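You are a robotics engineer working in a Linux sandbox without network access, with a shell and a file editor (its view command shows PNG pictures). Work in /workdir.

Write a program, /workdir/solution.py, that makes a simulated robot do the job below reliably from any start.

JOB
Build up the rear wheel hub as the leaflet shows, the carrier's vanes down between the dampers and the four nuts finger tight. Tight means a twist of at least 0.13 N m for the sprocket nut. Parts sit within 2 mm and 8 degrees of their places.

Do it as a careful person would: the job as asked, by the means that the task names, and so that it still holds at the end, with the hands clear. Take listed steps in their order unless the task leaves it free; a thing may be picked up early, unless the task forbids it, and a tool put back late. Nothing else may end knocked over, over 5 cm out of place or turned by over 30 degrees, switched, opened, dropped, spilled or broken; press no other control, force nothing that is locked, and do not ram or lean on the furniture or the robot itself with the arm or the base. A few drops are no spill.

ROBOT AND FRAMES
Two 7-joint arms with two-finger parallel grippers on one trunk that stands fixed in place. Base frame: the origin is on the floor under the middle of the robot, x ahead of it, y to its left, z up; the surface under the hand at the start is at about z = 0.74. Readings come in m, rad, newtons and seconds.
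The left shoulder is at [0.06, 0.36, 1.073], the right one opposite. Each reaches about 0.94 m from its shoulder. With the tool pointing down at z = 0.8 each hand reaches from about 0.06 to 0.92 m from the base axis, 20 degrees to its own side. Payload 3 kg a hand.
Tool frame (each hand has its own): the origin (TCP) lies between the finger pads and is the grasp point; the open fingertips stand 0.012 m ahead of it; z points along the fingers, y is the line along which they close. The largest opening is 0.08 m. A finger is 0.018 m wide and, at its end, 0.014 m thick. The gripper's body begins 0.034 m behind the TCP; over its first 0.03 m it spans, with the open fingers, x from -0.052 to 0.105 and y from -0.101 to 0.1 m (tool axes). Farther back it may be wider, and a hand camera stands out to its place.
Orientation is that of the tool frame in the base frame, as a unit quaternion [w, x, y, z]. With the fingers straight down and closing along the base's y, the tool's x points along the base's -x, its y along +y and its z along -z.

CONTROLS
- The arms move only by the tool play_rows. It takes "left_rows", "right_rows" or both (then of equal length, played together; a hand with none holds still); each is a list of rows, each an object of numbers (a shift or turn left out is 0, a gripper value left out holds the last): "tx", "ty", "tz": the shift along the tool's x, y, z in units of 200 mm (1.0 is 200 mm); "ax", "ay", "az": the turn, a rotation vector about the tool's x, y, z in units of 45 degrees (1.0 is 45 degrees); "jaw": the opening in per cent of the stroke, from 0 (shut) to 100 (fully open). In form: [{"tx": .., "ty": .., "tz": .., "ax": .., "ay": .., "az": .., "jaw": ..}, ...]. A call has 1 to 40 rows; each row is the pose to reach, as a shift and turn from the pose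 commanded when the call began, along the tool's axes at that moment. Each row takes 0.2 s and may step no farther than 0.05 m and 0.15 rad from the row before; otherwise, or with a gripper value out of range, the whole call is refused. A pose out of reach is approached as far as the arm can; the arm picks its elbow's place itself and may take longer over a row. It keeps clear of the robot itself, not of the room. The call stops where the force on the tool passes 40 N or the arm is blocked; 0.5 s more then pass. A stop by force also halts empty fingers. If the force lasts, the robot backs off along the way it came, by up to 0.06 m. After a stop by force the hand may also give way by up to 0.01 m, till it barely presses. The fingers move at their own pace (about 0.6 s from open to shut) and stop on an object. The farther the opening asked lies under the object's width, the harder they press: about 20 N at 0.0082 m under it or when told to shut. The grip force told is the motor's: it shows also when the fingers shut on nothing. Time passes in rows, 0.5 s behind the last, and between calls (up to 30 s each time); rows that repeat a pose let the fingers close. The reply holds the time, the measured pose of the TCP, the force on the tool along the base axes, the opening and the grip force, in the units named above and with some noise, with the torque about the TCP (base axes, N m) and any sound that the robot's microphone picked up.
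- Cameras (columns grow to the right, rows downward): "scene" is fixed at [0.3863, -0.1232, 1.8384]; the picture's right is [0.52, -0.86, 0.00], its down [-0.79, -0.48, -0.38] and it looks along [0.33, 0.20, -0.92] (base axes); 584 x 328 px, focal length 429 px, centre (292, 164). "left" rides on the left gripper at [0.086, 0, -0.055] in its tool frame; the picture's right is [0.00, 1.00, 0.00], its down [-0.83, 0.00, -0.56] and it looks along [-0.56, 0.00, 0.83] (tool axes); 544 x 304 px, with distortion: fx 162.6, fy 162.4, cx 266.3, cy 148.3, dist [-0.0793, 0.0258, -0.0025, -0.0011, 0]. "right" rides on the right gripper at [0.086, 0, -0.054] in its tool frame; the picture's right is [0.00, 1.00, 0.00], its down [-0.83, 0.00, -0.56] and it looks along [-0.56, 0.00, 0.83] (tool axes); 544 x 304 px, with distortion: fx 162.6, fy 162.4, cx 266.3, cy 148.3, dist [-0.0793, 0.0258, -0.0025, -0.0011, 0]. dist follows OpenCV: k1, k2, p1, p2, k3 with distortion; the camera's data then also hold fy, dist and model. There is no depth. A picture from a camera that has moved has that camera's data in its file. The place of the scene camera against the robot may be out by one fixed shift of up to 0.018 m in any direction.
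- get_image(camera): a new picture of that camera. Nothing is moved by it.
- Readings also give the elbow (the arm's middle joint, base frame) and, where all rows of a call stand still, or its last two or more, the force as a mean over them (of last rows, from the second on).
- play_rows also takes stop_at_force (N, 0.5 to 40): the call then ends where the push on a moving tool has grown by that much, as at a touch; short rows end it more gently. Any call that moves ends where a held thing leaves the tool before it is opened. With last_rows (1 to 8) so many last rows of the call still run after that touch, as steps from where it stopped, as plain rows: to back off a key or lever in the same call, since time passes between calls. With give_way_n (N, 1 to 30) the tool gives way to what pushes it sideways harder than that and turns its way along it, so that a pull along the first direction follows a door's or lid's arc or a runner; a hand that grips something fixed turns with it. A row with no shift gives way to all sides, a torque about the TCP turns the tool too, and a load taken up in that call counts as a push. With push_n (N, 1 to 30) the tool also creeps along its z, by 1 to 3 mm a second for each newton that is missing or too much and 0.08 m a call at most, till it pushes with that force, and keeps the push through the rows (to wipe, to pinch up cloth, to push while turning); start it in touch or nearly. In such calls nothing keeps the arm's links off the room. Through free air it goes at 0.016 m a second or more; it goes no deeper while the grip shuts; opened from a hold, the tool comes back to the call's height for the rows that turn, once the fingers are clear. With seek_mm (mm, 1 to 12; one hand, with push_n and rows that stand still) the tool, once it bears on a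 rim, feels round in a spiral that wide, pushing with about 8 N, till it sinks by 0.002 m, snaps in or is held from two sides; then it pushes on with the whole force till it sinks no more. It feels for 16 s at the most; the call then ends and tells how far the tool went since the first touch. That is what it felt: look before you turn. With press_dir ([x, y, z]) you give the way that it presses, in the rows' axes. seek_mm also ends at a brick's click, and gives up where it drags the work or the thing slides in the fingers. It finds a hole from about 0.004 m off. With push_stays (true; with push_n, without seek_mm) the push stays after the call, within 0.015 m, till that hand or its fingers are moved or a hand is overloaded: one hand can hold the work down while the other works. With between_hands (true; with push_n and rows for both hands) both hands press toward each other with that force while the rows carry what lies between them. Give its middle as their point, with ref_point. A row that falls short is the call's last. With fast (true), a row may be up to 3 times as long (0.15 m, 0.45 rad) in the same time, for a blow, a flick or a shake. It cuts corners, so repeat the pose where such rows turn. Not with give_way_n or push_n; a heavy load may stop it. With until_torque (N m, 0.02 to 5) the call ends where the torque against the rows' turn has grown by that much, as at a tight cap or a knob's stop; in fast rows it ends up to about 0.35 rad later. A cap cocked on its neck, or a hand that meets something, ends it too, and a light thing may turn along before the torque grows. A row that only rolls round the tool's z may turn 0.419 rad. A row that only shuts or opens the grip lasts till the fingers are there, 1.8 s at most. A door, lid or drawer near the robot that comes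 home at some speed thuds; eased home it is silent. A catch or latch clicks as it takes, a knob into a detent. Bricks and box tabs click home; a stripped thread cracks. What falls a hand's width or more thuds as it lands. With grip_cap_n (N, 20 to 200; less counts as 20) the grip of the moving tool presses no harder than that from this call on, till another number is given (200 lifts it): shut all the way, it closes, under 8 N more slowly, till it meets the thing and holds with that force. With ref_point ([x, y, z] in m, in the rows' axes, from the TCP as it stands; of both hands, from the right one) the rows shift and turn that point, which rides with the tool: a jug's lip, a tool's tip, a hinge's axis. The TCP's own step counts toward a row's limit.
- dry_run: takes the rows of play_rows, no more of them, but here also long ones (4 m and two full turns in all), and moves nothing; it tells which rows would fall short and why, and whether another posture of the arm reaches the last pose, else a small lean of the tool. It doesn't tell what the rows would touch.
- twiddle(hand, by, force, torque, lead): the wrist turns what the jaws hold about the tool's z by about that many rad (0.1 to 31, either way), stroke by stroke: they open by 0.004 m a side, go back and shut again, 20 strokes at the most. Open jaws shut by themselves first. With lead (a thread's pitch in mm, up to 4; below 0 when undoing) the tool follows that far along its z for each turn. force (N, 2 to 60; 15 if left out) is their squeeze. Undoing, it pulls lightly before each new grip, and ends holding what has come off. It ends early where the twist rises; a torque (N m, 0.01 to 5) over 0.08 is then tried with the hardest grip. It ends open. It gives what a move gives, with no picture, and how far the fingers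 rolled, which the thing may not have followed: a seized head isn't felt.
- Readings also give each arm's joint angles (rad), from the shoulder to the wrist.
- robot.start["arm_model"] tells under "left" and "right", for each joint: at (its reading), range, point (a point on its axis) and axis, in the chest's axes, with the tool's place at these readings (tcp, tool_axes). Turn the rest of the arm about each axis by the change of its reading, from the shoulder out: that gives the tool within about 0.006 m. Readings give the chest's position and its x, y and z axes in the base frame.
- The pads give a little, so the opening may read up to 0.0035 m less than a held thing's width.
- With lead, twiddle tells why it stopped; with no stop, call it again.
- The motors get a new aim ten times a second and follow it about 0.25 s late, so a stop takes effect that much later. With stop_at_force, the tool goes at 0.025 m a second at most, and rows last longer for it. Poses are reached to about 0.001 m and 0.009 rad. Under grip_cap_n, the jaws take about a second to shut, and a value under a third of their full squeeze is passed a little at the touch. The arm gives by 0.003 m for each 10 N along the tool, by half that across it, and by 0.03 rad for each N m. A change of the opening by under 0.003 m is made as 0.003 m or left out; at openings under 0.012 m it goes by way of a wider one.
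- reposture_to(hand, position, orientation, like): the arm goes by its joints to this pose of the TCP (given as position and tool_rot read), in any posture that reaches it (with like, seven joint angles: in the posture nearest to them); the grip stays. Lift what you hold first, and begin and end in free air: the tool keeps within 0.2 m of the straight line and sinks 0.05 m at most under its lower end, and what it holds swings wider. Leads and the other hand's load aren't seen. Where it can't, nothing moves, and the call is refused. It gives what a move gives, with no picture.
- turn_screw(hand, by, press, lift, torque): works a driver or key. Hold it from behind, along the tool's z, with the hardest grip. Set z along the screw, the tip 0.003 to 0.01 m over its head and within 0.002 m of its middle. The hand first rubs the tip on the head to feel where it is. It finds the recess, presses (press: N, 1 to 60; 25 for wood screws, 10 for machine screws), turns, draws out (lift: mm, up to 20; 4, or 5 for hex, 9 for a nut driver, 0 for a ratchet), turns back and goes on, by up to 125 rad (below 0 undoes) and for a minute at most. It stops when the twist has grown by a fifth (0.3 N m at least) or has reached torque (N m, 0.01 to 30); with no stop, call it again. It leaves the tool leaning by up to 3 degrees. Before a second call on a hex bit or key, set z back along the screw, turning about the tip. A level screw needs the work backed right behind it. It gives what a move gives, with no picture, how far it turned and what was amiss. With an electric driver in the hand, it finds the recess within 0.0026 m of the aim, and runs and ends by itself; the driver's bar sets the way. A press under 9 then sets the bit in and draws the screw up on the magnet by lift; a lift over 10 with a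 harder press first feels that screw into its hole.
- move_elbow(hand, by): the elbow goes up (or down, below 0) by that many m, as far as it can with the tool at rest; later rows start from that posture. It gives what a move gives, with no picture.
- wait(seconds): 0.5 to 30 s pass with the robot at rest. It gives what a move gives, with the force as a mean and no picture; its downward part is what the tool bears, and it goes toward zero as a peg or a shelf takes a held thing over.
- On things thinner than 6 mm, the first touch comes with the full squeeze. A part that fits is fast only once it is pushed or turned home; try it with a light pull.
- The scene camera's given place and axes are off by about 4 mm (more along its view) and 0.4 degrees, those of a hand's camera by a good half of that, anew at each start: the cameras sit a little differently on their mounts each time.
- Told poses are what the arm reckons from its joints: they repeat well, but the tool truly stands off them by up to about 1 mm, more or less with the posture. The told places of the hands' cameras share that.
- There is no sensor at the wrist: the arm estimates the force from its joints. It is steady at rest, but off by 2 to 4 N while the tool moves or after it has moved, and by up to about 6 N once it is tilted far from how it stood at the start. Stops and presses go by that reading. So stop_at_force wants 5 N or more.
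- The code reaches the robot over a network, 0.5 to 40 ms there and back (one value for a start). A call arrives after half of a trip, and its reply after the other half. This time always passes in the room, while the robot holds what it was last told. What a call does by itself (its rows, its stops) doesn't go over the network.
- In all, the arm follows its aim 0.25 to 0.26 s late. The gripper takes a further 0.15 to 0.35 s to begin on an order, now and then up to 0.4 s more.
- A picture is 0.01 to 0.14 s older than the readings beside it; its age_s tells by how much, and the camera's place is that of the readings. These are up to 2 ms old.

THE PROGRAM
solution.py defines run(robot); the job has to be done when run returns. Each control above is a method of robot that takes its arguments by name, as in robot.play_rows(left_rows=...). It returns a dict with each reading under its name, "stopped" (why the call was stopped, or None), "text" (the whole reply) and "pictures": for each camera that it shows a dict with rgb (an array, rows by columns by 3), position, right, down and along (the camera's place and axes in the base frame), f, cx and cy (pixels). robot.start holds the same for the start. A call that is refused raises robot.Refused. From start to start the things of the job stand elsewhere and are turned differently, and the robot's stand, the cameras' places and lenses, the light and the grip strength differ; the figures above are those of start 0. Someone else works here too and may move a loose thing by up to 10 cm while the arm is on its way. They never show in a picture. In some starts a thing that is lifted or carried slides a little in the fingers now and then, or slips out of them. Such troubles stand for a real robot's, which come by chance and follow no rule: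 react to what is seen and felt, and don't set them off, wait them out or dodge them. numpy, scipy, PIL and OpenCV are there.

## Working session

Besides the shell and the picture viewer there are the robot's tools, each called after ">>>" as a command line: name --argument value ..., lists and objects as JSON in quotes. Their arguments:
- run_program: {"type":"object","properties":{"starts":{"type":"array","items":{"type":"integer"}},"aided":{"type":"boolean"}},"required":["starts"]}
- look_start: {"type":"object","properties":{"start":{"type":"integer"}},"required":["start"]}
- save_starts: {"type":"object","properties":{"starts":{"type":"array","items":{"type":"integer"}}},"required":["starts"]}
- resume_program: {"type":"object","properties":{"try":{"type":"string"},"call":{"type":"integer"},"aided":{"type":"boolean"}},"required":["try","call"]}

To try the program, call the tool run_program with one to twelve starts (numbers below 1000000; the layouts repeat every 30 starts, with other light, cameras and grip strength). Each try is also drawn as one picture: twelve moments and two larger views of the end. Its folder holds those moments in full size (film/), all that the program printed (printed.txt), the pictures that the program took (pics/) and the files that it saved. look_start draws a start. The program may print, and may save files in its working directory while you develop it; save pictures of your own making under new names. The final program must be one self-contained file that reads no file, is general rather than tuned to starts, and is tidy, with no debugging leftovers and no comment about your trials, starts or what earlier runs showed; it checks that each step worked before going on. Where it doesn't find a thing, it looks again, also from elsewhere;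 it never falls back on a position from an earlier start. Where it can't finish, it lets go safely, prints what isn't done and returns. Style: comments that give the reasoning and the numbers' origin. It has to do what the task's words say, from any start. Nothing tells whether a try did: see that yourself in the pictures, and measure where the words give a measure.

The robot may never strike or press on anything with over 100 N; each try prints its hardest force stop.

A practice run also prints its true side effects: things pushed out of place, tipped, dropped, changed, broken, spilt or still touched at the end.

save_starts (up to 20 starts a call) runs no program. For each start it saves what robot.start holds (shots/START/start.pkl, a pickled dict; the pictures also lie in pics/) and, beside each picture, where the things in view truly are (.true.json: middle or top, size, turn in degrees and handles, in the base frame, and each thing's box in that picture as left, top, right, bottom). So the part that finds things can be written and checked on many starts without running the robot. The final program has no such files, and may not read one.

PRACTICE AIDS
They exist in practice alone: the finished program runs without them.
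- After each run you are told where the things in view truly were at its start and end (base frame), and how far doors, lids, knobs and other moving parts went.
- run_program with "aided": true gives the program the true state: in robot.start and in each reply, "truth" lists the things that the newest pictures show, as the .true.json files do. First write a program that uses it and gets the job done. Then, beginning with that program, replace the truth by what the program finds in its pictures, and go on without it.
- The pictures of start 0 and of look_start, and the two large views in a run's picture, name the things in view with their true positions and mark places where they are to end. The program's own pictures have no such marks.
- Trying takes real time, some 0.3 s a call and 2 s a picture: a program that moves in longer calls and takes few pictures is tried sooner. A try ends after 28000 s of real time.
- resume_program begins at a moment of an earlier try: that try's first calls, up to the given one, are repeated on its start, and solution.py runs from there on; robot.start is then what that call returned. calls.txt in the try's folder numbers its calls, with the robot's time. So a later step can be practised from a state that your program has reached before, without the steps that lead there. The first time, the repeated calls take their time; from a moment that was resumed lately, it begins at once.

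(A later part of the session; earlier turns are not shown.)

```bash
cd /workdir; cat src/30_vision.py
```

```text
# ---------------------------------------------------------------- pictures

BENCH = 550, 960    # from the table's front edge to the foot of the leaflet, which shows the parts too
HAND_ROWS = 18      # the last rows of a hand camera's picture show the hand's own body
EDGE_FULL = 12.0    # grey levels per pixel from which an edge counts in full
EDGE_FAINT = 3.0    # ... and under which it is taken for grain


class View:
    """One picture of a hand camera, with the camera's pose and the solids that the hand puts in the way."""

    def __init__(self, picture, pose, blinds):
        self.pose, self.blinds = pose, blinds
        self.lens = picture['f'], picture['fy'], picture['cx'], picture['cy']
        self.distortion = picture['dist']
        self.image = cv2.GaussianBlur(picture['rgb'].astype(np.float32), (0, 0), 0.5)

    def seen_from(self, frame):
        """The same picture, with everything told in another frame."""
        view = copy.copy(self)
        view.pose, view.blinds = inverse(frame) @ self.pose, [carry_solid(inverse(frame), solid) for solid in self.blinds]
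        return view

    def project(self, points):
        local = (points - self.pose[:3, 3]) @ self.pose[:3, :3]
        depth = np.maximum(local[..., 2], 1e-3)
        x, y = local[..., 0] / depth, local[..., 1] / depth
        k1, k2, p1, p2, k3 = self.distortion
        r2 = np.minimum(x * x + y * y, 6)   # the polynomial folds back beyond the picture's corners
        gain = 1 + r2 * (k1 + r2 * (k2 + r2 * k3))
        fx, fy, cx, cy = self.lens
        return np.stack([cx + fx * (x * gain + 2 * p1 * x * y + p2 * (r2 + 2 * x * x)),
                         cy + fy * (y * gain + p1 * (r2 + 2 * y * y) + 2 * p2 * x * y)], -1)

    def shows(self, pixels):
        height, width = self.image.shape[:2]
        return ((pixels > 3) & (pixels < (width - 4, height - HAND_ROWS))).all(-1)

    def sample(self, pixels, tone=None):
        """Colours (or the one tone) at a 2-d array of pixels."""
        pixels = np.clip(pixels, -9, 9999).astype(np.float32)
        colours = cv2.remap(self.image, pixels[..., 0], pixels[..., 1], cv2.INTER_CUBIC, borderMode=cv2.BORDER_REPLICATE)
        return colours if tone is None else colours @ np.float32(tone)[:, None]

    def hidden(self, points, solids):
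        """Which points have a solid between them and the camera. Solids are shrunk so as not to hide their own edges."""
        out = np.zeros(len(points), bool)
        sight = self.pose[:3, 3] - points
        for solid in [*solids, *self.blinds]:
            rate = sight @ solid[:, :3].T
            at = (solid[:, 3] - 0.4 - points @ solid[:, :3].T) / np.where(rate == 0, 1e-9, rate)
            out |= np.where(rate < 0, at, 0).max(1).clip(0) < np.where(rate >= 0, at, 1).min(1).clip(max=1)
        return out

    def edges_of(self, shape, pose, others=()):
        """Points of the shape's visible edges, and there the picture's direction into the part."""
        edges = carry_edges(pose, shape.edges)
        sight = self.pose[:3, 3] - edges[:, :3]
        left, right = (sight * edges[:, 6:9]).sum(1), (sight * edges[:, 9:]).sum(1)
        keep = (left * right <= 0) & self.shows(self.project(edges[:, :3]))
        keep[keep] = ~self.hidden(edges[keep, :3], [*shape.solids_at(pose), *others])
        points = edges[keep, :3]
        along = unit(self.project(points + 0.1 * edges[keep, 3:6]) - self.project(points))
        return points, np.sign(left[keep, None]) * along[:, ::-1] * (1, -1)

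    def slope(self, profiles, tone):
        """Edge strength along profiles of colours that were sampled half a pixel apart."""
        rise = profiles[:, 2:] - profiles[:, :-2]
        return np.linalg.norm(rise, axis=-1) / math.sqrt(3) if tone is None else rise[..., 0]

    def nearest_edges(self, points, inward, tone, reach):
        """For each point, how many pixels inward the picture has an edge, how strong it is, and whether it runs the right way."""
        steps = np.arange(-int(2 * reach) - 2, int(2 * reach) + 3) / 2
        pixels = self.project(points)[:, None] + steps[:, None] * inward[:, None]
        along = 0.7 * inward[:, None, ::-1] * (1, -1)
        profiles = np.stack([self.sample(pixels + k * along, tone) for k in (-1, 0, 1)])
        slope = self.slope(profiles.mean(0), tone)
        before, here, after, steps = slope[:, :-2], slope[:, 1:-1], slope[:, 2:], steps[2:-2]
        merit = ((here >= before) & (here > after)) * np.sqrt(here.clip(0)) * np.exp(-0.8 * (steps / reach) ** 2)
        best = np.arange(len(points)), merit.argmax(1)
        bend = np.minimum(before[best] - 2 * here[best] + after[best], -1e-6)
        between = np.clip(0.25 * (before[best] - after[best]) / bend, -0.25, 0.25)
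        lengthwise = np.sqrt((((profiles[2] - profiles[0])[:, 2:-2][best] / 1.4) ** 2).mean(-1))
        return steps[best[1]] + between, here[best] * (merit[best] > 0), lengthwise < 0.45 * here[best]


def edge_equations(view, shape, pose, others, reach):
    """Weighted equations 'motion of the points x gradient = offset found' for one view of a shape."""
    points, inward = view.edges_of(shape, pose, others)
    if not len(points):
        return points, points, np.zeros(0), np.zeros(0, bool)
    offset, strength, straight = view.nearest_edges(points, inward, shape.tone, reach)
    pixels = view.project(points)
    gradient = np.stack([((view.project(points + 0.1 * axis) - pixels) * inward).sum(1) * 10 for axis in np.eye(3)], 1)
    clear = strength > EDGE_FAINT
    weight = np.sqrt(clear * np.minimum(strength / EDGE_FULL, 1) / (1 + (offset / (0.25 + 0.2 * reach)) ** 2))
    weight /= 0.7       # pixels; neighbouring points err together, so each counts for less than its own scatter
    return points, gradient * weight[:, None], offset * weight, clear & straight & (abs(offset) < 0.7)


def motion_rows(points, gradient, about):
    return np.hstack([gradient, np.radians(np.cross(points - about, gradient))])


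def refine(shape, pose, views, slack, others=(), expected=None, reaches=(3, 2.5, 2, 2, 1.5, 1.5, 1.2, 1.2)):
    """Fits the shape's edges to the pictures. Returns the pose and the share of its edges that were found.

    slack: how far the pose may plausibly lie from the expected one (x, y, z, and about x, y, z).
    """
    expected = pose if expected is None else expected
    stiffness = np.diag(1 / np.array(slack, float) ** 2)
    for reach in reaches:
        normal, pull, found = stiffness.copy(), stiffness @ difference(expected, pose), []
        for view in views:
            points, gradient, offset, hits = edge_equations(view, shape, pose, others, reach)
            rows = motion_rows(points, gradient, pose[:3, 3])
            normal += rows.T @ rows
            pull += rows.T @ offset
            found.append(hits)
        pose = nudged(pose, np.linalg.solve(normal, pull))
    found = np.concatenate(found)
    return pose, found.sum() / max(len(found), 20)


def search(shape, poses, views, span, others=()):
    """The best of these poses, each also shifted in the level by up to span."""
    distance = min(np.linalg.norm(view.pose[:3, 3] - poses[0][:3, 3]) for view in views)
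    pitch = max(1.3 * distance / views[0].lens[0], span / 25)      # a little over a pixel
    steps = np.arange(-int(span / pitch), int(span / pitch) + 1) * pitch
    shifts = np.array([(x, y, 0) for x in steps for y in steps])
    best, best_score = poses[0], -1.0
    for pose in poses:
        score, count = np.zeros(len(shifts)), 0
        for view in views:
            points, inward = view.edges_of(shape, pose, others)
            every = 1 + len(points) // 200
            points, inward = points[::every], inward[::every]
            if len(points):
                pixels = view.project(points + shifts[:, None])
                sides = [view.sample(pixels + k * inward, shape.tone).reshape(pixels[..., 0].size, -1) for k in (-0.7, 0, 0.7)]
                slope = view.slope(np.stack(sides, 1), shape.tone).reshape(pixels.shape[:2])
                score += np.tanh(slope / (2 * EDGE_FULL)).sum(1)
                count += len(points)
        score /= max(count, 20)
        if score.max() > best_score:
            best, best_score = shift(*shifts[score.argmax()]) @ pose, score.max()
    return best


def turned(shape, pose, steps=None):
    """The pose, turned by so many steps either way (or all round); a step moves the part's rim by a few pixels."""
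    step = min(15.0, 200 / shape.radius)
    angles = np.arange(0, shape.period, step) - shape.period / 2 if steps is None else step * np.arange(-steps, steps + 1)
    return [pose @ turn(z=angle) for angle in angles] if shape.period else [pose]


def match(shape, poses, views, span, slack, others=()):
    """The best fit of a part that lies about like one of these poses, and the share of its edges that were found."""
    return refine(shape, search(shape, poses, views, span, others), views, slack, others)


def identify(shape, *how):
    """That fit, or None if the pictures don't show such a part."""
    pose, share = match(shape, *how)
    return pose if share >= shape.sure else None


def mark_scores(mark, view, grid, others=()):
    """How well the picture shows the mark at each point of a level grid.

    The picture is laid flat on the grid, where the mark is the same circles everywhere.
    """
    pixels, pitch = view.project(grid), math.dist(grid[0, 0], grid[0, 1])
    shown = view.shows(pixels) & ~view.hidden(grid.reshape(-1, 3), others).reshape(grid.shape[:2])
    along_x, along_y = np.gradient(view.sample(pixels, mark.tone), axis=(0, 1))
    slope = along_x + 1j * along_y
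    # Steep slopes all count alike. On metal a slope is squared, which drops its sign.
    power = 2 if mark.tone is None else 1
    field = shown * (slope ** power).mean(-1) / ((abs(slope) ** power).mean(-1) + 16)
    half = int((max(map(abs, mark.radii)) + 3 * mark.blur) / pitch)
    steps = np.arange(-half, half + 1) * pitch
    at = steps[:, None] + 1j * steps
    kernel = sum(np.exp(-0.5 * ((abs(at) - abs(r)) / mark.blur) ** 2) * (-np.sign(r) * np.exp(1j * np.angle(at))) ** power / abs(r)
                 for r in mark.radii)
    kernel /= abs(kernel).sum()
    return sum(cv2.filter2D(np.float32(part(field)), -1, np.float32(part(kernel)), borderType=cv2.BORDER_CONSTANT)
               for part in (np.real, np.imag))


def peaks(grid, scores, window, least):
    """The points over the bench at which the scores peak, the highest first."""
    best = (scores == maximum_filter(scores, window)) & (scores > least) & (grid[..., 0] > BENCH[0]) & (grid[..., 0] < BENCH[1])
    return grid[best][np.argsort(-scores[best])]


def sightings(shape, view, top, pitch=1.25):
    """Places where the picture may show the part standing with its top at this height."""
    xs, ys = np.arange(BENCH[0] - 70, BENCH[1] + 70, pitch), view.pose[1, 3] + np.arange(-330, 330, pitch)
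    grid = np.stack(np.meshgrid(xs, ys, top - shape.mark.level, indexing='ij'), -1)[:, :, 0]
    return peaks(grid, mark_scores(shape.mark, view, grid), 13, 0.07) + shape.mark.level * UP


def has_hue(shape, pose, view):
    rings = [np.c_[circle(radius), np.zeros(32)] for radius in (2.0, 0.8 * shape.radius, 2 * shape.radius)]
    return shape.hue is None or shape.hue(*np.median(view.sample(view.project(carry(pose, rings))), axis=1).clip(1))


def find(shape, view, top, count, allowed, yaw=0.0, others=()):
    """Up to count such parts in the picture, at the places that are allowed, as (pose, share of edges found)."""
    found = []
    for position in [p for p in sightings(shape, view, top) if allowed(p)][:2 * count + 3]:
        if len(found) < count and all(math.dist(position[:2], pose[:2, 3]) > shape.radius for pose, _ in found):
            span = 3 + min(shape.radius, 24) / 4
            pose, share = match(shape, turned(shape, upright(position, yaw)), [view], span, (5, 5, 2, 0.3, 0.3, 10), others)
            if share >= shape.mark.sure and has_hue(shape, pose, view):
                found.append((levelled(pose), share))
    return found


def leads(shape, views, around, heights, others):
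    """Places about this one where the pictures agree that such a part may have its middle, however it lies."""
    blur = max(shape.mark.blur, shape.radius / 8)
    steps = np.arange(-100 - shape.radius, 100 + shape.radius, min(blur, 3))
    grid = np.stack(np.meshgrid(around[0] + steps, around[1] + steps, np.arange(*heights, 3.0), indexing='ij'), -1)
    mark = replace(shape.mark, blur=blur)
    scores = [sum(mark_scores(mark, view, layer, others) for view in views) / len(views) for layer in np.moveaxis(grid, 2, 0)]
    return peaks(grid, np.stack(scores, -1), 7, 0.02)


def attitudes(shape):
    """Turns, 30 degrees apart, into all the ways in which a part may lie. Small parts look the same upside down."""
    leans = (0, 15, 30, 45) if shape.large else (0, 30, 60, 90)
    return [turn(z=toward) @ turn(y=lean) @ turn(z=spin) for lean in leans
            for toward in np.linspace(0, 360, 1 + round(11 * math.sin(math.radians(lean * (1 + shape.large)))), endpoint=False)
            for spin in np.arange(0, shape.period or 1, 15 if shape.large else 30)]


def contrast(shape, pose, views):
    """How much the part would stand out along its outline; a few pixels' error in the pose does it no harm."""
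    slopes = []
    for view in views:
        points, inward = view.edges_of(shape, pose)
        if len(points):
            pixels = view.project(points)[:, None] + np.array([[-1], [0], [1]]) * inward[:, None] * min(shape.radius / 6, 5)
            slopes.extend(view.slope(view.sample(pixels, shape.tone), shape.tone)[:, 0])
    return np.tanh(np.array(slopes) / (2 * EDGE_FULL)).sum() / max(len(slopes), 40)


def match_tumbled(shape, middle, views, others):
    """The best fit of a part that lies anyhow with its middle about there, and the share of its edges that were found."""
    poses = [shift(*middle) @ attitude @ shift(z=shape.depth / 2) for attitude in attitudes(shape)]
    poses.sort(key=lambda pose: -contrast(shape, pose, views))
    fits = [refine(shape, pose, views, (8, 8, 8, 30, 30, 30), others, reaches=(7, 6, 5, 4, 3, 2.5, 2, 1.5, 1.2, 1.2)) for pose in poses[:10]]
    fits = [(pose, share) for pose, share in fits if not shape.overlaps(pose, others)]
    pose, share = max(fits, key=lambda fit: fit[1], default=(poses[0], 0.0))
    return pose if lean_of(pose) < 90 else pose @ shift(z=-shape.depth) @ turn(x=180), share
```

```bash
cd /workdir; cat src/40_arm.py src/50_grasp.py; cat exp/slips.py exp/dev.py; cat dev/cfg.sh build.sh
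```

```text
# ---------------------------------------------------------------- arms

DOWN = np.diag([-1.0, 1.0, -1.0, 1.0])      # fingers down, closing along y, camera on the robot's side
TIP = 12.0          # the fingertips stand this far ahead of the TCP
STROKE = 80.0
TABLE = 740.0       # as the task tells it; each arm then feels for it


def tool_at(position, yaw, tilt=0.0):
    """A tool pose. The tilt is about the closing line and swings the fingers away from the camera's side."""
    return upright(position, yaw) @ turn(y=-tilt) @ DOWN


def tool_yaw(pose):
    return math.degrees(math.atan2(-pose[0, 1], pose[1, 1]))


class Arm:
    """One arm with its gripper and its camera."""

    def __init__(self, robot, side):
        self.robot, self.side = robot, side
        self.sign = 1 if side == 'left' else -1
        self.shoulder = np.array([60.0, 360.0 * self.sign, 1073.0])
        self.read(robot.start)
        self.aim, self.aim_doubt = self.tool.copy(), 1.0
        self.told_mount = inverse(self.tool) @ self.camera_pose(robot.start['pictures'][side])
        self.mount = self.told_mount.copy()
        self.table = TABLE      # the table's height as this arm reckons it
        self.parked = False

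    def read(self, reply):
        value = lambda name: np.array(reply[f'{self.side}_{name}'], float)
        self.tool = shift(*1000 * value('position'))
        self.tool[:3, :3] = Rotation.from_quat(np.roll(value('tool_rot'), -1)).as_matrix()
        self.force, self.opening = value('force'), 1000 * float(value('opening'))
        self.joints = np.degrees(value('joint angles'))
        self.reply = reply

    @staticmethod
    def camera_pose(picture):
        pose = shift(*1000 * np.array(picture['position']))
        axes = np.column_stack([picture['right'], picture['down'], picture['along']])
        pose[:3, :3] = Rotation.from_matrix(axes).as_matrix()
        return pose

    def look(self):
        picture = self.robot.get_image(camera=self.side)['pictures'][self.side]
        tool = self.camera_pose(picture) @ inverse(self.told_mount)     # its axes are told more finely than the tool's
        tool[:3, 3] = self.tool[:3, 3]
        half = self.opening / 2
        fingers = [block(box(-11, 11, half - 2, half + 30), -40, TIP + 1), block(box(-11, 11, -half - 30, 2 - half), -40, TIP + 1)]
        view = View(picture, tool @ self.mount, [carry_solid(tool, finger) for finger in fingers])
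        view.tool = tool
        return view

    def bearing_to(self, position):
        return math.degrees(math.atan2(position[1] - self.shoulder[1], position[0] - self.shoulder[0]))

    def roll(self, pose):
        """How far the last joint would be from the middle of its range (which spans 164 degrees either way)."""
        return wrapped(tool_yaw(pose) - self.bearing_to(pose[:3, 3]) + 45 * self.sign)

    def stretch(self, pose):
        """Distance from shoulder to wrist, which lies 207 behind the TCP and 88 to the side. The arm is straight at 719."""
        arm = pose[:3, 3] - 207 * pose[:3, 2] - self.shoulder
        along = arm @ pose[:3, 2]
        return math.hypot(along, math.sqrt(arm @ arm - along ** 2) - 88)

    def within_reach(self, pose, stretch=700):
        """The pose, drawn toward the shoulder if it lies too far out."""
        while self.stretch(pose) > stretch:
            pose = shift(*-2 * heading(self.bearing_to(pose[:3, 3]))) @ pose
        return pose

    def play(self, poses, jaw=None, **options):
        """One call through these poses. Returns why it was stopped, or None."""
        rows = []
        for pose in poses:
            step = inverse(self.aim) @ pose
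            row = dict(zip(('tx', 'ty', 'tz', 'ax', 'ay', 'az'), map(float, [*step[:3, 3] / 200, *rotation_vector(step) / 45])))
            rows.append(row if jaw is None else {**row, 'jaw': float(np.clip(100 * jaw / STROKE, 0, 100))})
        self.read(self.robot.play_rows(**{self.side + '_rows': rows}, **options))
        self.aim_doubt += (0.003 * np.linalg.norm(poses[-1][:3, 3] - self.aim[:3, 3])) ** 2 + 0.01
        self.aim = poses[-1].copy()
        if self.reply['stopped'] or 'push_n' in options or 'give_way_n' in options:
            self.lose_aim()
        return self.reply['stopped']

    def lose_aim(self):
        """After a stop or a press the commanded pose lies off the measured one by what the arm gives."""
        along = self.tool[:3, 2]
        self.aim, self.aim_doubt = shift(*0.5 * along * max(0.0, -self.force @ along)) @ self.tool, 2.0

    def correct_aim(self):
        """Rows count from the commanded pose, which isn't told. In free air the tool stands within
        about 0.5 of it, so the reading corrects the running estimate."""
        miss = difference(self.tool, self.aim)
        gain = 1.0 if np.linalg.norm(miss[:3]) > 5 else self.aim_doubt / (self.aim_doubt + 0.25)
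        self.aim, self.aim_doubt = nudged(self.aim, gain * miss), self.aim_doubt * (1 - gain)

    def path(self, start, target, pace):
        """Poses on the straight way to the target, with the wrist turning the way round that its range allows."""
        first, last = tool_yaw(start), tool_yaw(target)
        spin = wrapped(last - first)
        if abs(spin) > 20:
            whole = self.roll(target) - self.roll(start) + self.bearing_to(target[:3, 3]) - self.bearing_to(start[:3, 3])
            spin += 360 * round((whole - spin) / 360)
        leaning = turn(z=-first) @ start
        swing = rotation_vector(turn(z=-last) @ target @ inverse(leaning))
        way = target[:3, 3] - start[:3, 3]
        count = max(1, math.ceil(np.linalg.norm(way) / pace), math.ceil(math.hypot(spin, *swing) / 8))
        poses = []
        for share in np.arange(1, count + 1) / count:
            poses.append(turn(z=first + share * spin) @ turn(*share * swing) @ leaning)
            poses[-1][:3, 3] = start[:3, 3] + share * way
        # A leaning hand swings its wrist outward as it turns.
        farthest = max(708, self.stretch(start), self.stretch(target)) + 1
        return [self.within_reach(pose, farthest) for pose in poses]

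    def go(self, *targets, pace=32.0, rest=1, jaw=None, free=True, **options):
        """Moves through the targets, at pace mm a row. free: nothing is touched at the end."""
        poses = [self.aim]
        for target in targets:
            poses += self.path(poses[-1], target, pace)
        poses = poses[1:] + [poses[-1]] * rest
        while poses:
            count = 1      # a rotation vector tells turns of under 180 degrees only
            while count < min(40, len(poses)) and np.linalg.norm(rotation_vector(inverse(self.aim) @ poses[count])) < 165:
                count += 1
            stopped = self.play(poses[:count], jaw, **options)
            if stopped:
                return stopped
            poses = poses[count:]
        if free and rest:
            self.correct_aim()
        return None

    def home_in(self, target, within=0.3, tries=5):
        """The joints move in steps of about a millimetre at the tool, so it takes some tries to stand right on a pose."""
        for _ in range(tries):
            miss = difference(target, self.tool)
            if np.linalg.norm(miss[:2]) < within and abs(miss[2]) < 1 and np.linalg.norm(miss[3:]) < 0.5:
                return
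            self.go(nudged(self.aim, miss), rest=0)

    def rise(self, height, **options):
        return self.go(shift(z=height) @ self.aim, **options)

    def set_jaw(self, opening, **options):
        return self.play([self.aim], opening, **options)

    def press(self, force, seconds, **options):
        """Creeps along the fingers till the tool pushes with this force."""
        return self.play([self.aim] * round(seconds / 0.2), push_n=force, **options)


def fit_mount(arm, views, hub):
    """Finds how the camera truly sits on the hand, from views of the hub all round.

    Each view alone puts the hub somewhere else; the mount is what makes them agree.
    Returns the hub's pose, or None if it isn't there in all of them.
    """
    normal = np.diag(1 / np.array([20, 20, 20, 1, 1, 10, 2, 2, 2, 0.3, 0.3, 0.3]) ** 2)
    pull = np.zeros(12)
    for view in views:
        poses = [shift(z=z) @ pose for z in range(-12, 13, 4) for pose in turned(HUB, hub, 1)]
        seen = identify(HUB, poses, [view], 12, (10, 10, 10, 0.5, 0.5, 10))
        if seen is None:
            return None
        points, gradient, offset, _ = edge_equations(view, HUB, seen, (), 1.2)
        part = motion_rows(points, gradient, seen[:3, 3])
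        camera = -motion_rows(points, gradient, view.pose[:3, 3]) @ np.kron(np.eye(2), view.tool[:3, :3])
        rows = np.hstack([part, camera])
        normal += rows.T @ rows
        pull += rows.T @ (offset + part @ difference(seen, hub))
    step = np.linalg.solve(normal, pull)
    arm.mount = nudged(arm.mount, step[6:])
    for view in views:
        view.pose = view.tool @ arm.mount
    return nudged(hub, step[:6])


# ---------------------------------------------------------------- grips

@dataclass(eq=False)
class Handling:
    """How a part is held and put in its seat. Heights count from where it is when seated."""
    grips: list         # (position, yaw) of the tool on the part, and the opening that this grip reads
    wide: float         # the opening with which the fingers go round it
    entry: float        # under this height it may meet the axle, a stud or its neighbours
    release: float      # it is let go here, where it is well guided and the hand is still clear
    probe: tuple        # the opening with which the fingertips then feel it, and how far over its top
    tilt: float = 35.0  # how far the hand may lean while it seats it
    spare: float = 3.5  # the grip still holds when the fingertips come to rest this much higher
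    nearer: float = 0.0  # it goes in most readily this far on the camera's side of where the seat is seen

    def grasps(self):
        """Poses of the tool on the part, each with its opening and with what is against it."""
        return [(tool_at(position, yaw, lean), width, 0.0) for position, yaw, width in self.grips for lean in np.arange(-self.tilt, self.tilt + 1, 5)]

    def rough_grasps(self, shape, pose):
        """The same for a part that lies anyhow. The fingers close on a level line, and square the part as they do."""
        lines = [((x, y, max(z - TIP, -shape.depth / 2)), heading(yaw + 90), width) for (x, y, z), yaw, width in self.grips]
        lines += [((0, 0, -shape.depth / 2), side * UP, shape.depth) for side in (1, -1)]
        grasps = []
        for tips, across, width in lines:
            x, y, z = pose[:3, :3] @ across
            skew = math.degrees(math.asin(min(abs(z), 1)))
            if skew < (12 if shape.large else 35):
                grasps += [(inverse(pose) @ tool_at(carry(pose, tips), math.degrees(math.atan2(-x, y)), lean) @ shift(z=-TIP - short),
                            width, skew / 3 + short) for lean in range(-20, 41, 10) for short in (0, 5, 10)]
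        return grasps


def all_round(height, width, step=15, start=0):
    return [((0, 0, height), yaw, width) for yaw in range(start, 360, step)]


HANDLING = {
    # The palm would meet the axle before the bearing is down, and the fingertips can't reach it there.
    BEARING: Handling(all_round(3, 34.3), 48, 68, 18, None, spare=6.5),
    # One pad lies on a slanting side and the other on the wide end's corner, so the wedge can't squirt out.
    # The grip by its ends is of no use next to the axle, but serves to move it aside.
    DAMPER: Handling([((6.9, -2.9 * side, 6), 22.5 * side + flip, 34.3) for side in (1, -1) for flip in (0, 180)]
                     + all_round(6, 27, 180, 90), 48, 24.5, 9, (0, 0), tilt=15, nearer=0.7),
    # These two are taken by the boss and through the windows, between the studs.
    CARRIER: Handling(all_round(15, 38.6, 90, 45), 58, 68.5, 0, (20, 20), tilt=10),
    SPROCKET: Handling(all_round(3, 59.7, 90, 45), 78, 44.5, 3, (48, 0), tilt=15),
    WASHER: Handling(all_round(7, 21.1), 38, 15, 5.8, (14, 0), tilt=25),
    # A nut is screwed on by the wrist, so it has to sit square in the hand. It goes 3 onto the stud's plain tip.
    NUT: Handling(all_round(3.5, 16.5, 60), 33, 12.5, 9.2, (12.5, 0), tilt=0),
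    COLLAR: Handling(all_round(3, 25.3), 40, 23.5, 10, (18, 0), spare=6.5),
}


def hand_outline(opening):
    """Points on the fingers, the palm and the camera, in the tool's frame."""
    fingers = [(x, side * (opening / 2 + y), z) for x in (-9, 0, 9) for side in (1, -1)
               for y, z in ((0, TIP), (14, TIP), (19, -12), (26, -34))]
    palm = [(x, y, z) for x, z in ((-32, -60), (-22, -34), (0, -34), (22, -34), (32, -60)) for y in range(-100, 101, 10)]
    bulge = [(x, y, -45) for x in (-42, -52) for y in range(-30, 31, 10)]
    camera = [(x, y, -33 if x < 70 else -40) for x in range(35, 106, 10) for y in range(-24, 25, 8)]
    return np.array(fingers + palm + bulge + camera, float)


def clearance(tool, opening, posts, table):
    """The least room between the hand and upright cylinders (x, y, radius, top), the trays' rims or the leaflet."""
    points = carry(tool, hand_outline(opening))
    posts = np.array(posts, float).reshape(-1, 4)
    beside = np.linalg.norm(points[:, None, :2] - posts[:, :2], axis=-1) - posts[:, 2]
    from_posts = np.maximum(beside, points[:, 2:] - posts[:, 3]).min(initial=math.inf)
    from_rims = points[24:, 2].min() - (table + 17)     # the fingertips feel their own way past a rim
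    from_leaflet = (BENCH[1] + 10 + 0.2 * (points[:, 2] - table) - points[:, 0]).min()      # it leans back
    return min(from_posts, from_rims, from_leaflet)


def strain(arm, tool, opening, posts):
    """How awkward a pose of the hand is; infinite where it can't be had."""
    if abs(arm.roll(tool)) > 150 or arm.stretch(tool) > 712:
        return math.inf
    room = clearance(tool, opening, posts, arm.table)
    if room < 0:
        return math.inf
    askew = abs(wrapped(tool_yaw(tool) - arm.bearing_to(tool[:3, 3])))
    return askew / 90 + lean_of(tool @ DOWN) / 5 + max(0.0, arm.stretch(tool) - 695) / 3 + max(0.0, 8 - room)


def alike(shape, pose):
    """All poses in which the part would sit in the same way."""
    return [pose @ turn(z=angle) for angle in np.arange(0, 360, shape.period or 15)]


def body_(robot):
    """Opens the fingers at a chosen distance from the seat on the way there, and lets the program recover."""
    run, call, drops, upto = CONFIG
    job = Job(robot)
    if run: restore(job, run, call)
    else: job.set_up()
    bring = job.bring
    def dropping(target):
        name = job.load.shape.name
        if sys._getframe(1).f_code.co_name != 'insert' or not drops.get(name): return bring(target)
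        where = drops[name].pop(0)
        if where is None: return bring(target)
        got = []; mv = job.move; job.move = lambda *p, **k: got.extend(p); bring(target); job.move = mv
        far = [apart(p, target) for p in got]
        n = next(i for i, d in enumerate(far) if d <= where + 1e-6)
        last = got[n].copy()
        if n and far[n - 1] > far[n]:
            last[:3, 3] += (where - far[n]) / (far[n - 1] - far[n]) * (got[n - 1][:3, 3] - got[n][:3, 3])
        job.move(*got[:n], last, *([target] if where == 0 else []))
        at = job.load.shape.middle(job.arm.tool @ job.held)
        job.arm.set_jaw(job.width + 6); job.arm.set_jaw(0)
        raise Setback('DROP %s at %s' % (where, np.round(at)))
    job.bring = dropping
    for shape, _ in STEPS:
        if job.free_seats(shape):
            job.persist(f'fit a {shape.name}', lambda: job.fit_next(shape), 80)
        if shape.name == upto: break
    job.finish()


# ======== development helpers
import pickle, os, sys, time, traceback
LOG, FITS, TR = [], [], open('trace.txt', 'w')
COUNT = [0]
def tr(*a): print(*a, file=TR, flush=True)
_print = print
def print(*a, **k):
    _print(*a, **k)
    if 'file' not in k: _print('>>>', *a, file=TR, flush=True)
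_look, _play, _refine, _run = Arm.look, Arm.play, refine, run
def fmt(T): return '%s yaw %.2f lean %s' % (np.round(T[:3, 3], 2), yaw_of(T), np.round(np.degrees(T[:2, 2]), 2))
def look(self, tag=''):
    v = _look(self)
    tag = tag or sys._getframe(1).f_code.co_name
    LOG.append(dict(tag=tag, side=self.side, pose=v.pose.copy(), tool=v.tool.copy(), blinds=v.blinds, lens=v.lens, dist=v.distortion, image=v.image.round().clip(0, 255).astype(np.uint8), opening=self.opening, truth=LAST.get('truth')))
    v.index = len(LOG) - 1
    tr(' look', v.index, tag, 'call', COUNT[0])
    return v
def play(self, poses, jaw=None, **o):
    s = _play(self, poses, jaw, **o)
    r = self.reply
    extra = [l for l in r['text'].split('\n') if not l.startswith(('left', 'right', 'chest', 'clock', 'stopped in', 'truth'))]
    tr('  %s c%d t%.1f n%d' % (self.side[0], COUNT[0], r['clock'], len(poses)), np.round(self.tool[:3, 3], 1), 'y%.1f' % tool_yaw(self.tool), 'err', np.round(self.tool[:3, 3] - poses[-1][:3, 3], 1), 'F', self.force, 'op %.1f/%.0f' % (self.opening, r[self.side + '_grasp_force']), o or '', (s or '')[:110], extra or '')
    return s
def refine(shape, pose, views, slack, others=(), *a, **k):
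    T, q = _refine(shape, pose, views, slack, others, *a, **k)
    f = sys._getframe(1); names = []
    while f and len(names) < 4: names.append(f.f_code.co_name); f = f.f_back
    idx = [getattr(v, 'index', -1) for v in views]
    FITS.append(dict(shape=shape.name, pose=T, q=q, views=idx, poses=[v.pose.copy() for v in views], who=names))
    if ('find' not in names or q >= shape.mark.sure) and 'match_tumbled' not in names: tr('   fit#%d' % (len(FITS) - 1), shape.name, [n for n in names if n not in ('match', 'identify')][0], idx, fmt(T), 'q %.2f' % q)
    return T, q
Arm.look, Arm.play = look, play
SHAPES = {s.name: s for s in (HUB, *HANDLING)}
def keep(name, obj): pickle.dump(obj, open(name + '.pkl', 'wb'))
def fetch(run, name): return pickle.load(open('/workdir/runs/%s/%s.pkl' % (run, name), 'rb'))
STATES = {}
def snapshot(job):
    STATES[COUNT[0]] = dict(hub=job.hub, fitted=[(s.name, p) for s, p in job.fitted], loose=[(p.shape.name, p.pose, p.share, p.misses, p.blocked) for p in job.loose], hints={s.name: h for s, h in job.hints.items()},
        vacant2=[(s.name, p) for s, p in job.vacant], decoys=[(s.name, p) for s, p in job.decoys], arm=job.arm.side, arms=[(inverse(a.told_mount) @ a.mount, a.table, a.parked) for a in job.arms])
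def restore(job, run, call):
    s = fetch(run, 'states')[call]; COUNT[0] += call
    job.hub = s['hub']; job.fitted = [(SHAPES[n], p) for n, p in s['fitted']]; job.loose = [Part(SHAPES[n], *r) for n, *r in s['loose']]; job.hints = {SHAPES[n]: h for n, h in s['hints'].items()}
    job.arm = job.arms[s['arm'] == 'right']; job.vacant = [(SHAPES[n], p) for n, p in s['vacant2']] if 'vacant2' in s else [(DAMPER, p @ shift(z=24)) for p in s['vacant']]; job.decoys = [(SHAPES[n], p) for n, p in s.get('decoys', [])]; job.loose = [p for p in job.loose if p.share]
    for a, (m, t, p) in zip(job.arms, s['arms']): a.mount, a.table, a.parked = a.told_mount @ m, t, p
def wrap(name, before=None):
    f = getattr(Job, name)
    def g(self, *a, **k):
        if before: before(self, *a)
        r = f(self, *a, **k)
        if name in ('lower', 'feel'): tr('   %s -> %.2f' % (name, r if name == 'lower' else r - a[0][2]))
        return r
    setattr(Job, name, g)
def on_fit(job, shape, seat):
    snapshot(job); tr('== fit', shape.name, np.round(seat[:3, 3]), 'call', COUNT[0], 'real %.0f' % (time.time() - T0), 'loose', ' '.join('%s%d' % (n[:3], sum(p.shape.name == n and p.share > 0 for p in job.loose)) for n in SHAPES))
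wrap('fit', on_fit); wrap('lower'); wrap('feel')
_tumbled = match_tumbled
def match_tumbled(shape, middle, views, others):
    T, q = _tumbled(shape, middle, views, others)
    FITS.append(dict(shape=shape.name, pose=T, q=q, views=[v.index for v in views], poses=[v.pose.copy() for v in views], who=['tumbled']))
    tr('   fit#%d' % (len(FITS) - 1), shape.name, 'tumbled', views[0].index, np.round(middle), '->', np.round(shape.middle(T), 1), 'lean %.0f q %.2f' % (lean_of(T), q))
    return T, q
_plan = Job.plan
def plan(self, part, grasps, goal):
    p = _plan(self, part, grasps, goal)
    if self.stray and p.cost < math.inf:
        t = part.pose @ p.grasp; tr('   rough plan cost %.1f' % p.cost, p.arm.side, np.round(t[:3, 3]), 'yaw %.0f lean %.0f width %.1f wide %.0f' % (tool_yaw(t), lean_of(t @ DOWN), p.width, p.wide))
    return p
Job.plan = plan
LAST = {}
T0 = time.time()
class Counting:
    def __init__(self, robot): self._r = robot; self.start = robot.start; self.Refused = robot.Refused
    def __getattr__(self, name):
        f = getattr(self._r, name)
        def g(**k):
            COUNT[0] += 1; r = f(**k); LAST.clear(); LAST.update(r); return r
        return g
def run(robot):
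    robot = Counting(robot)
    for side in ('left', 'right'):
        if side not in robot.start.get('pictures', {}):
            robot.start.setdefault('pictures', {})[side] = robot.get_image(camera=side)['pictures'][side]
    try:
        globals().get('body_', _run)(robot)
    except Exception:
        print(traceback.format_exc()[-900:])
    finally:
        keep('log', LOG); keep('fits', FITS); keep('states', STATES)
        print('real %.0f s, sim %.0f s, %d calls, %d looks' % (time.time() - T0, LAST.get('clock', 0), COUNT[0], len(LOG)))
#!/bin/bash
# cfg.sh exp 'CONFIG tuple'
cd /workdir; (cat exp/$1.py; echo "CONFIG = $2") > tmp/exp.py; ./build.sh tmp/exp.py
#!/bin/bash
# build.sh [exp file]: solution.py = src (+ dev helpers + experiment)
cd /workdir
if [ -z "$1" ]; then cat src/*.py > solution.py; else cat src/*.py exp/dev.py "$1" > solution.py; fi
python -m py_compile solution.py && wc -l solution.py
```

>>> resume_program --try "037_start67" --call 155

```text
start 67: the program ran to its end; ended at 3198 s after 948 calls; force stops 9, the hardest at 56 N; side effects: none; picture: runs/040_start67/film.png
truly, at the start (base frame, m): rear wheel hub middle [0.842, -0.056, 0.803], turned -85.0 degrees; wheel bearing middle [0.657, -0.385, 0.751], turned 124.0 degrees; rubber damper middle [0.627, 0.347, 0.756], turned 0.0 degrees; rubber damper middle [0.627, 0.279, 0.756], turned -6.0 degrees; rubber damper middle [0.627, 0.211, 0.756], turned 7.0 degrees; rubber damper middle [0.627, 0.143, 0.756], turned -2.0 degrees; rubber damper middle [0.693, 0.365, 0.756], turned -138.0 degrees; rubber damper middle [0.679, 0.293, 0.756], turned -21.0 degrees; rubber damper middle [0.695, 0.211, 0.756], turned 7.0 degrees; rubber damper middle [0.69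, 0.128, 0.756], turned -65.0 degrees; sprocket carrier middle [0.656, -0.236, 0.767], turned -90.0 degrees; gold sprocket middle [0.786, -0.367, 0.767], turned -90.0 degrees; steel washer middle [0.825, 0.335, 0.753], turned -90.0 degrees; steel washer middle [0.825, 0.275, 0.753], turned -90.0 degrees; steel washer middle [0.825, 0.215, 0.753], turned -90.0 degrees; steel washer middle [0.825, 0.155, 0.753], turned -90.0 degrees
truly, at the end (base frame, m): rear wheel hub middle [0.644, -0.061, 0.803], turned -86.0 degrees; wheel bearing middle [0.644, -0.061, 0.807], turned -167.0 degrees; rubber damper middle [0.628, 0.345, 0.756], turned 0.0 degrees; rubber damper middle [0.628, 0.277, 0.756], turned -6.0 degrees; rubber damper middle [0.657, -0.019, 0.804], turned 71.0 degrees; rubber damper middle [0.683, -0.041, 0.804], turned 26.0 degrees; rubber damper middle [0.686, -0.075, 0.804], turned -19.0 degrees; rubber damper middle [0.68, 0.291, 0.756], turned -20.0 degrees; rubber damper middle [0.697, 0.21, 0.756], turned 7.0 degrees; rubber damper middle [0.664, -0.1, 0.804], turned -64.0 degrees; sprocket carrier middle [0.656, -0.236, 0.767], turned -90.0 degrees; gold sprocket middle [0.786, -0.367, 0.767], turned -90.0 degrees; steel washer middle [0.826, 0.334, 0.753], turned -90.0 degrees; steel washer middle [0.826, 0.274, 0.753], turned -90.0 degrees; steel washer middle [0.826, 0.214, 0.753], turned -90.0 degrees; steel washer middle [0.827, 0.155, 0.753], turned -90.0 degrees
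ers met something by the damper
Trying again to fit a damper: the fingers met something by the damper
Trying again to fit a damper: DROP 0 at [ 663. -100.  837.]
Trying again to fit a damper: stopped in row 6 (right hand): the force on the tool passed its limit at 40 N (the readings are from after the stop); the commanded pose is now the measured one
Trying again to fit a damper: stopped in row 6 (right hand): the force on the tool passed its limit at 40 N (the readings are from after the stop); the commanded pose is now the measured one
Trying again to fit a damper: stopped in row 6 (right hand): the force on the tool passed its limit at 40 N (the readings are from after the stop); the commanded pose is now the measured one
Trying again to fit a damper: stopped in row 6 (right hand): the force on the tool passed its limit at 40 N (the readings are from after the stop); the commanded pose is now the measured one
Trying again to fit a damper: stopped in row 6 (right hand): the force on the tool passed its limit at 40 N (the readings are from after the stop); the commanded pose is now the measured one
Trying again to fit a damper: stopped in row 4 (right hand): the force on the tool passed its limit at 53 N (the readings are from after the stop); the commanded pose is now the measured one
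Trying again to fit a damper: stopped in row 6 (right hand): the force on the tool passed its limit at 40 N (the readings are from after the stop); the commanded pose is now the measured one
Trying again to fit a damper: stopped in row 4 (right hand): the force on the tool passed its limit at 53 N (the readings are from after the stop); the commanded pose is now the measured one
Trying again to fit a damper: stopped in row 4 (right hand): the force on the tool passed its limit at 56 N (the readings are from after the stop); the commanded pose is now the measured one
Traceback (most recent call last):
  File "solution.py", line 1650, in run
    globals().get('body_', _run)(robot)
    ~~~~~~~~~~~~~~~~~~~~~~~~~~~~^^^^^^^
  File "solution.py", line 1683, in body_
    job.persist(f'fit a {shape.name}', lambda: job.fit_next(shape), 80)
    ~~~~~~~~~~~^^^^^^^^^^^^^^^^^^^^^^^^^^^^^^^^^^^^^^^^^^^^^^^^^^^^^^^^
  File "solution.py", line 1523, in persist
    self.retrieve()
    ~~~~~~~~~~~~~^^
  File "solution.py", line 1482, in retrieve
    raise Stuck(f'the {shape.name} is not to be found')
<run_path>.Stuck: the damper is not to be found

real 2274 s, sim 0 s, 1103 calls, 279 looks
```

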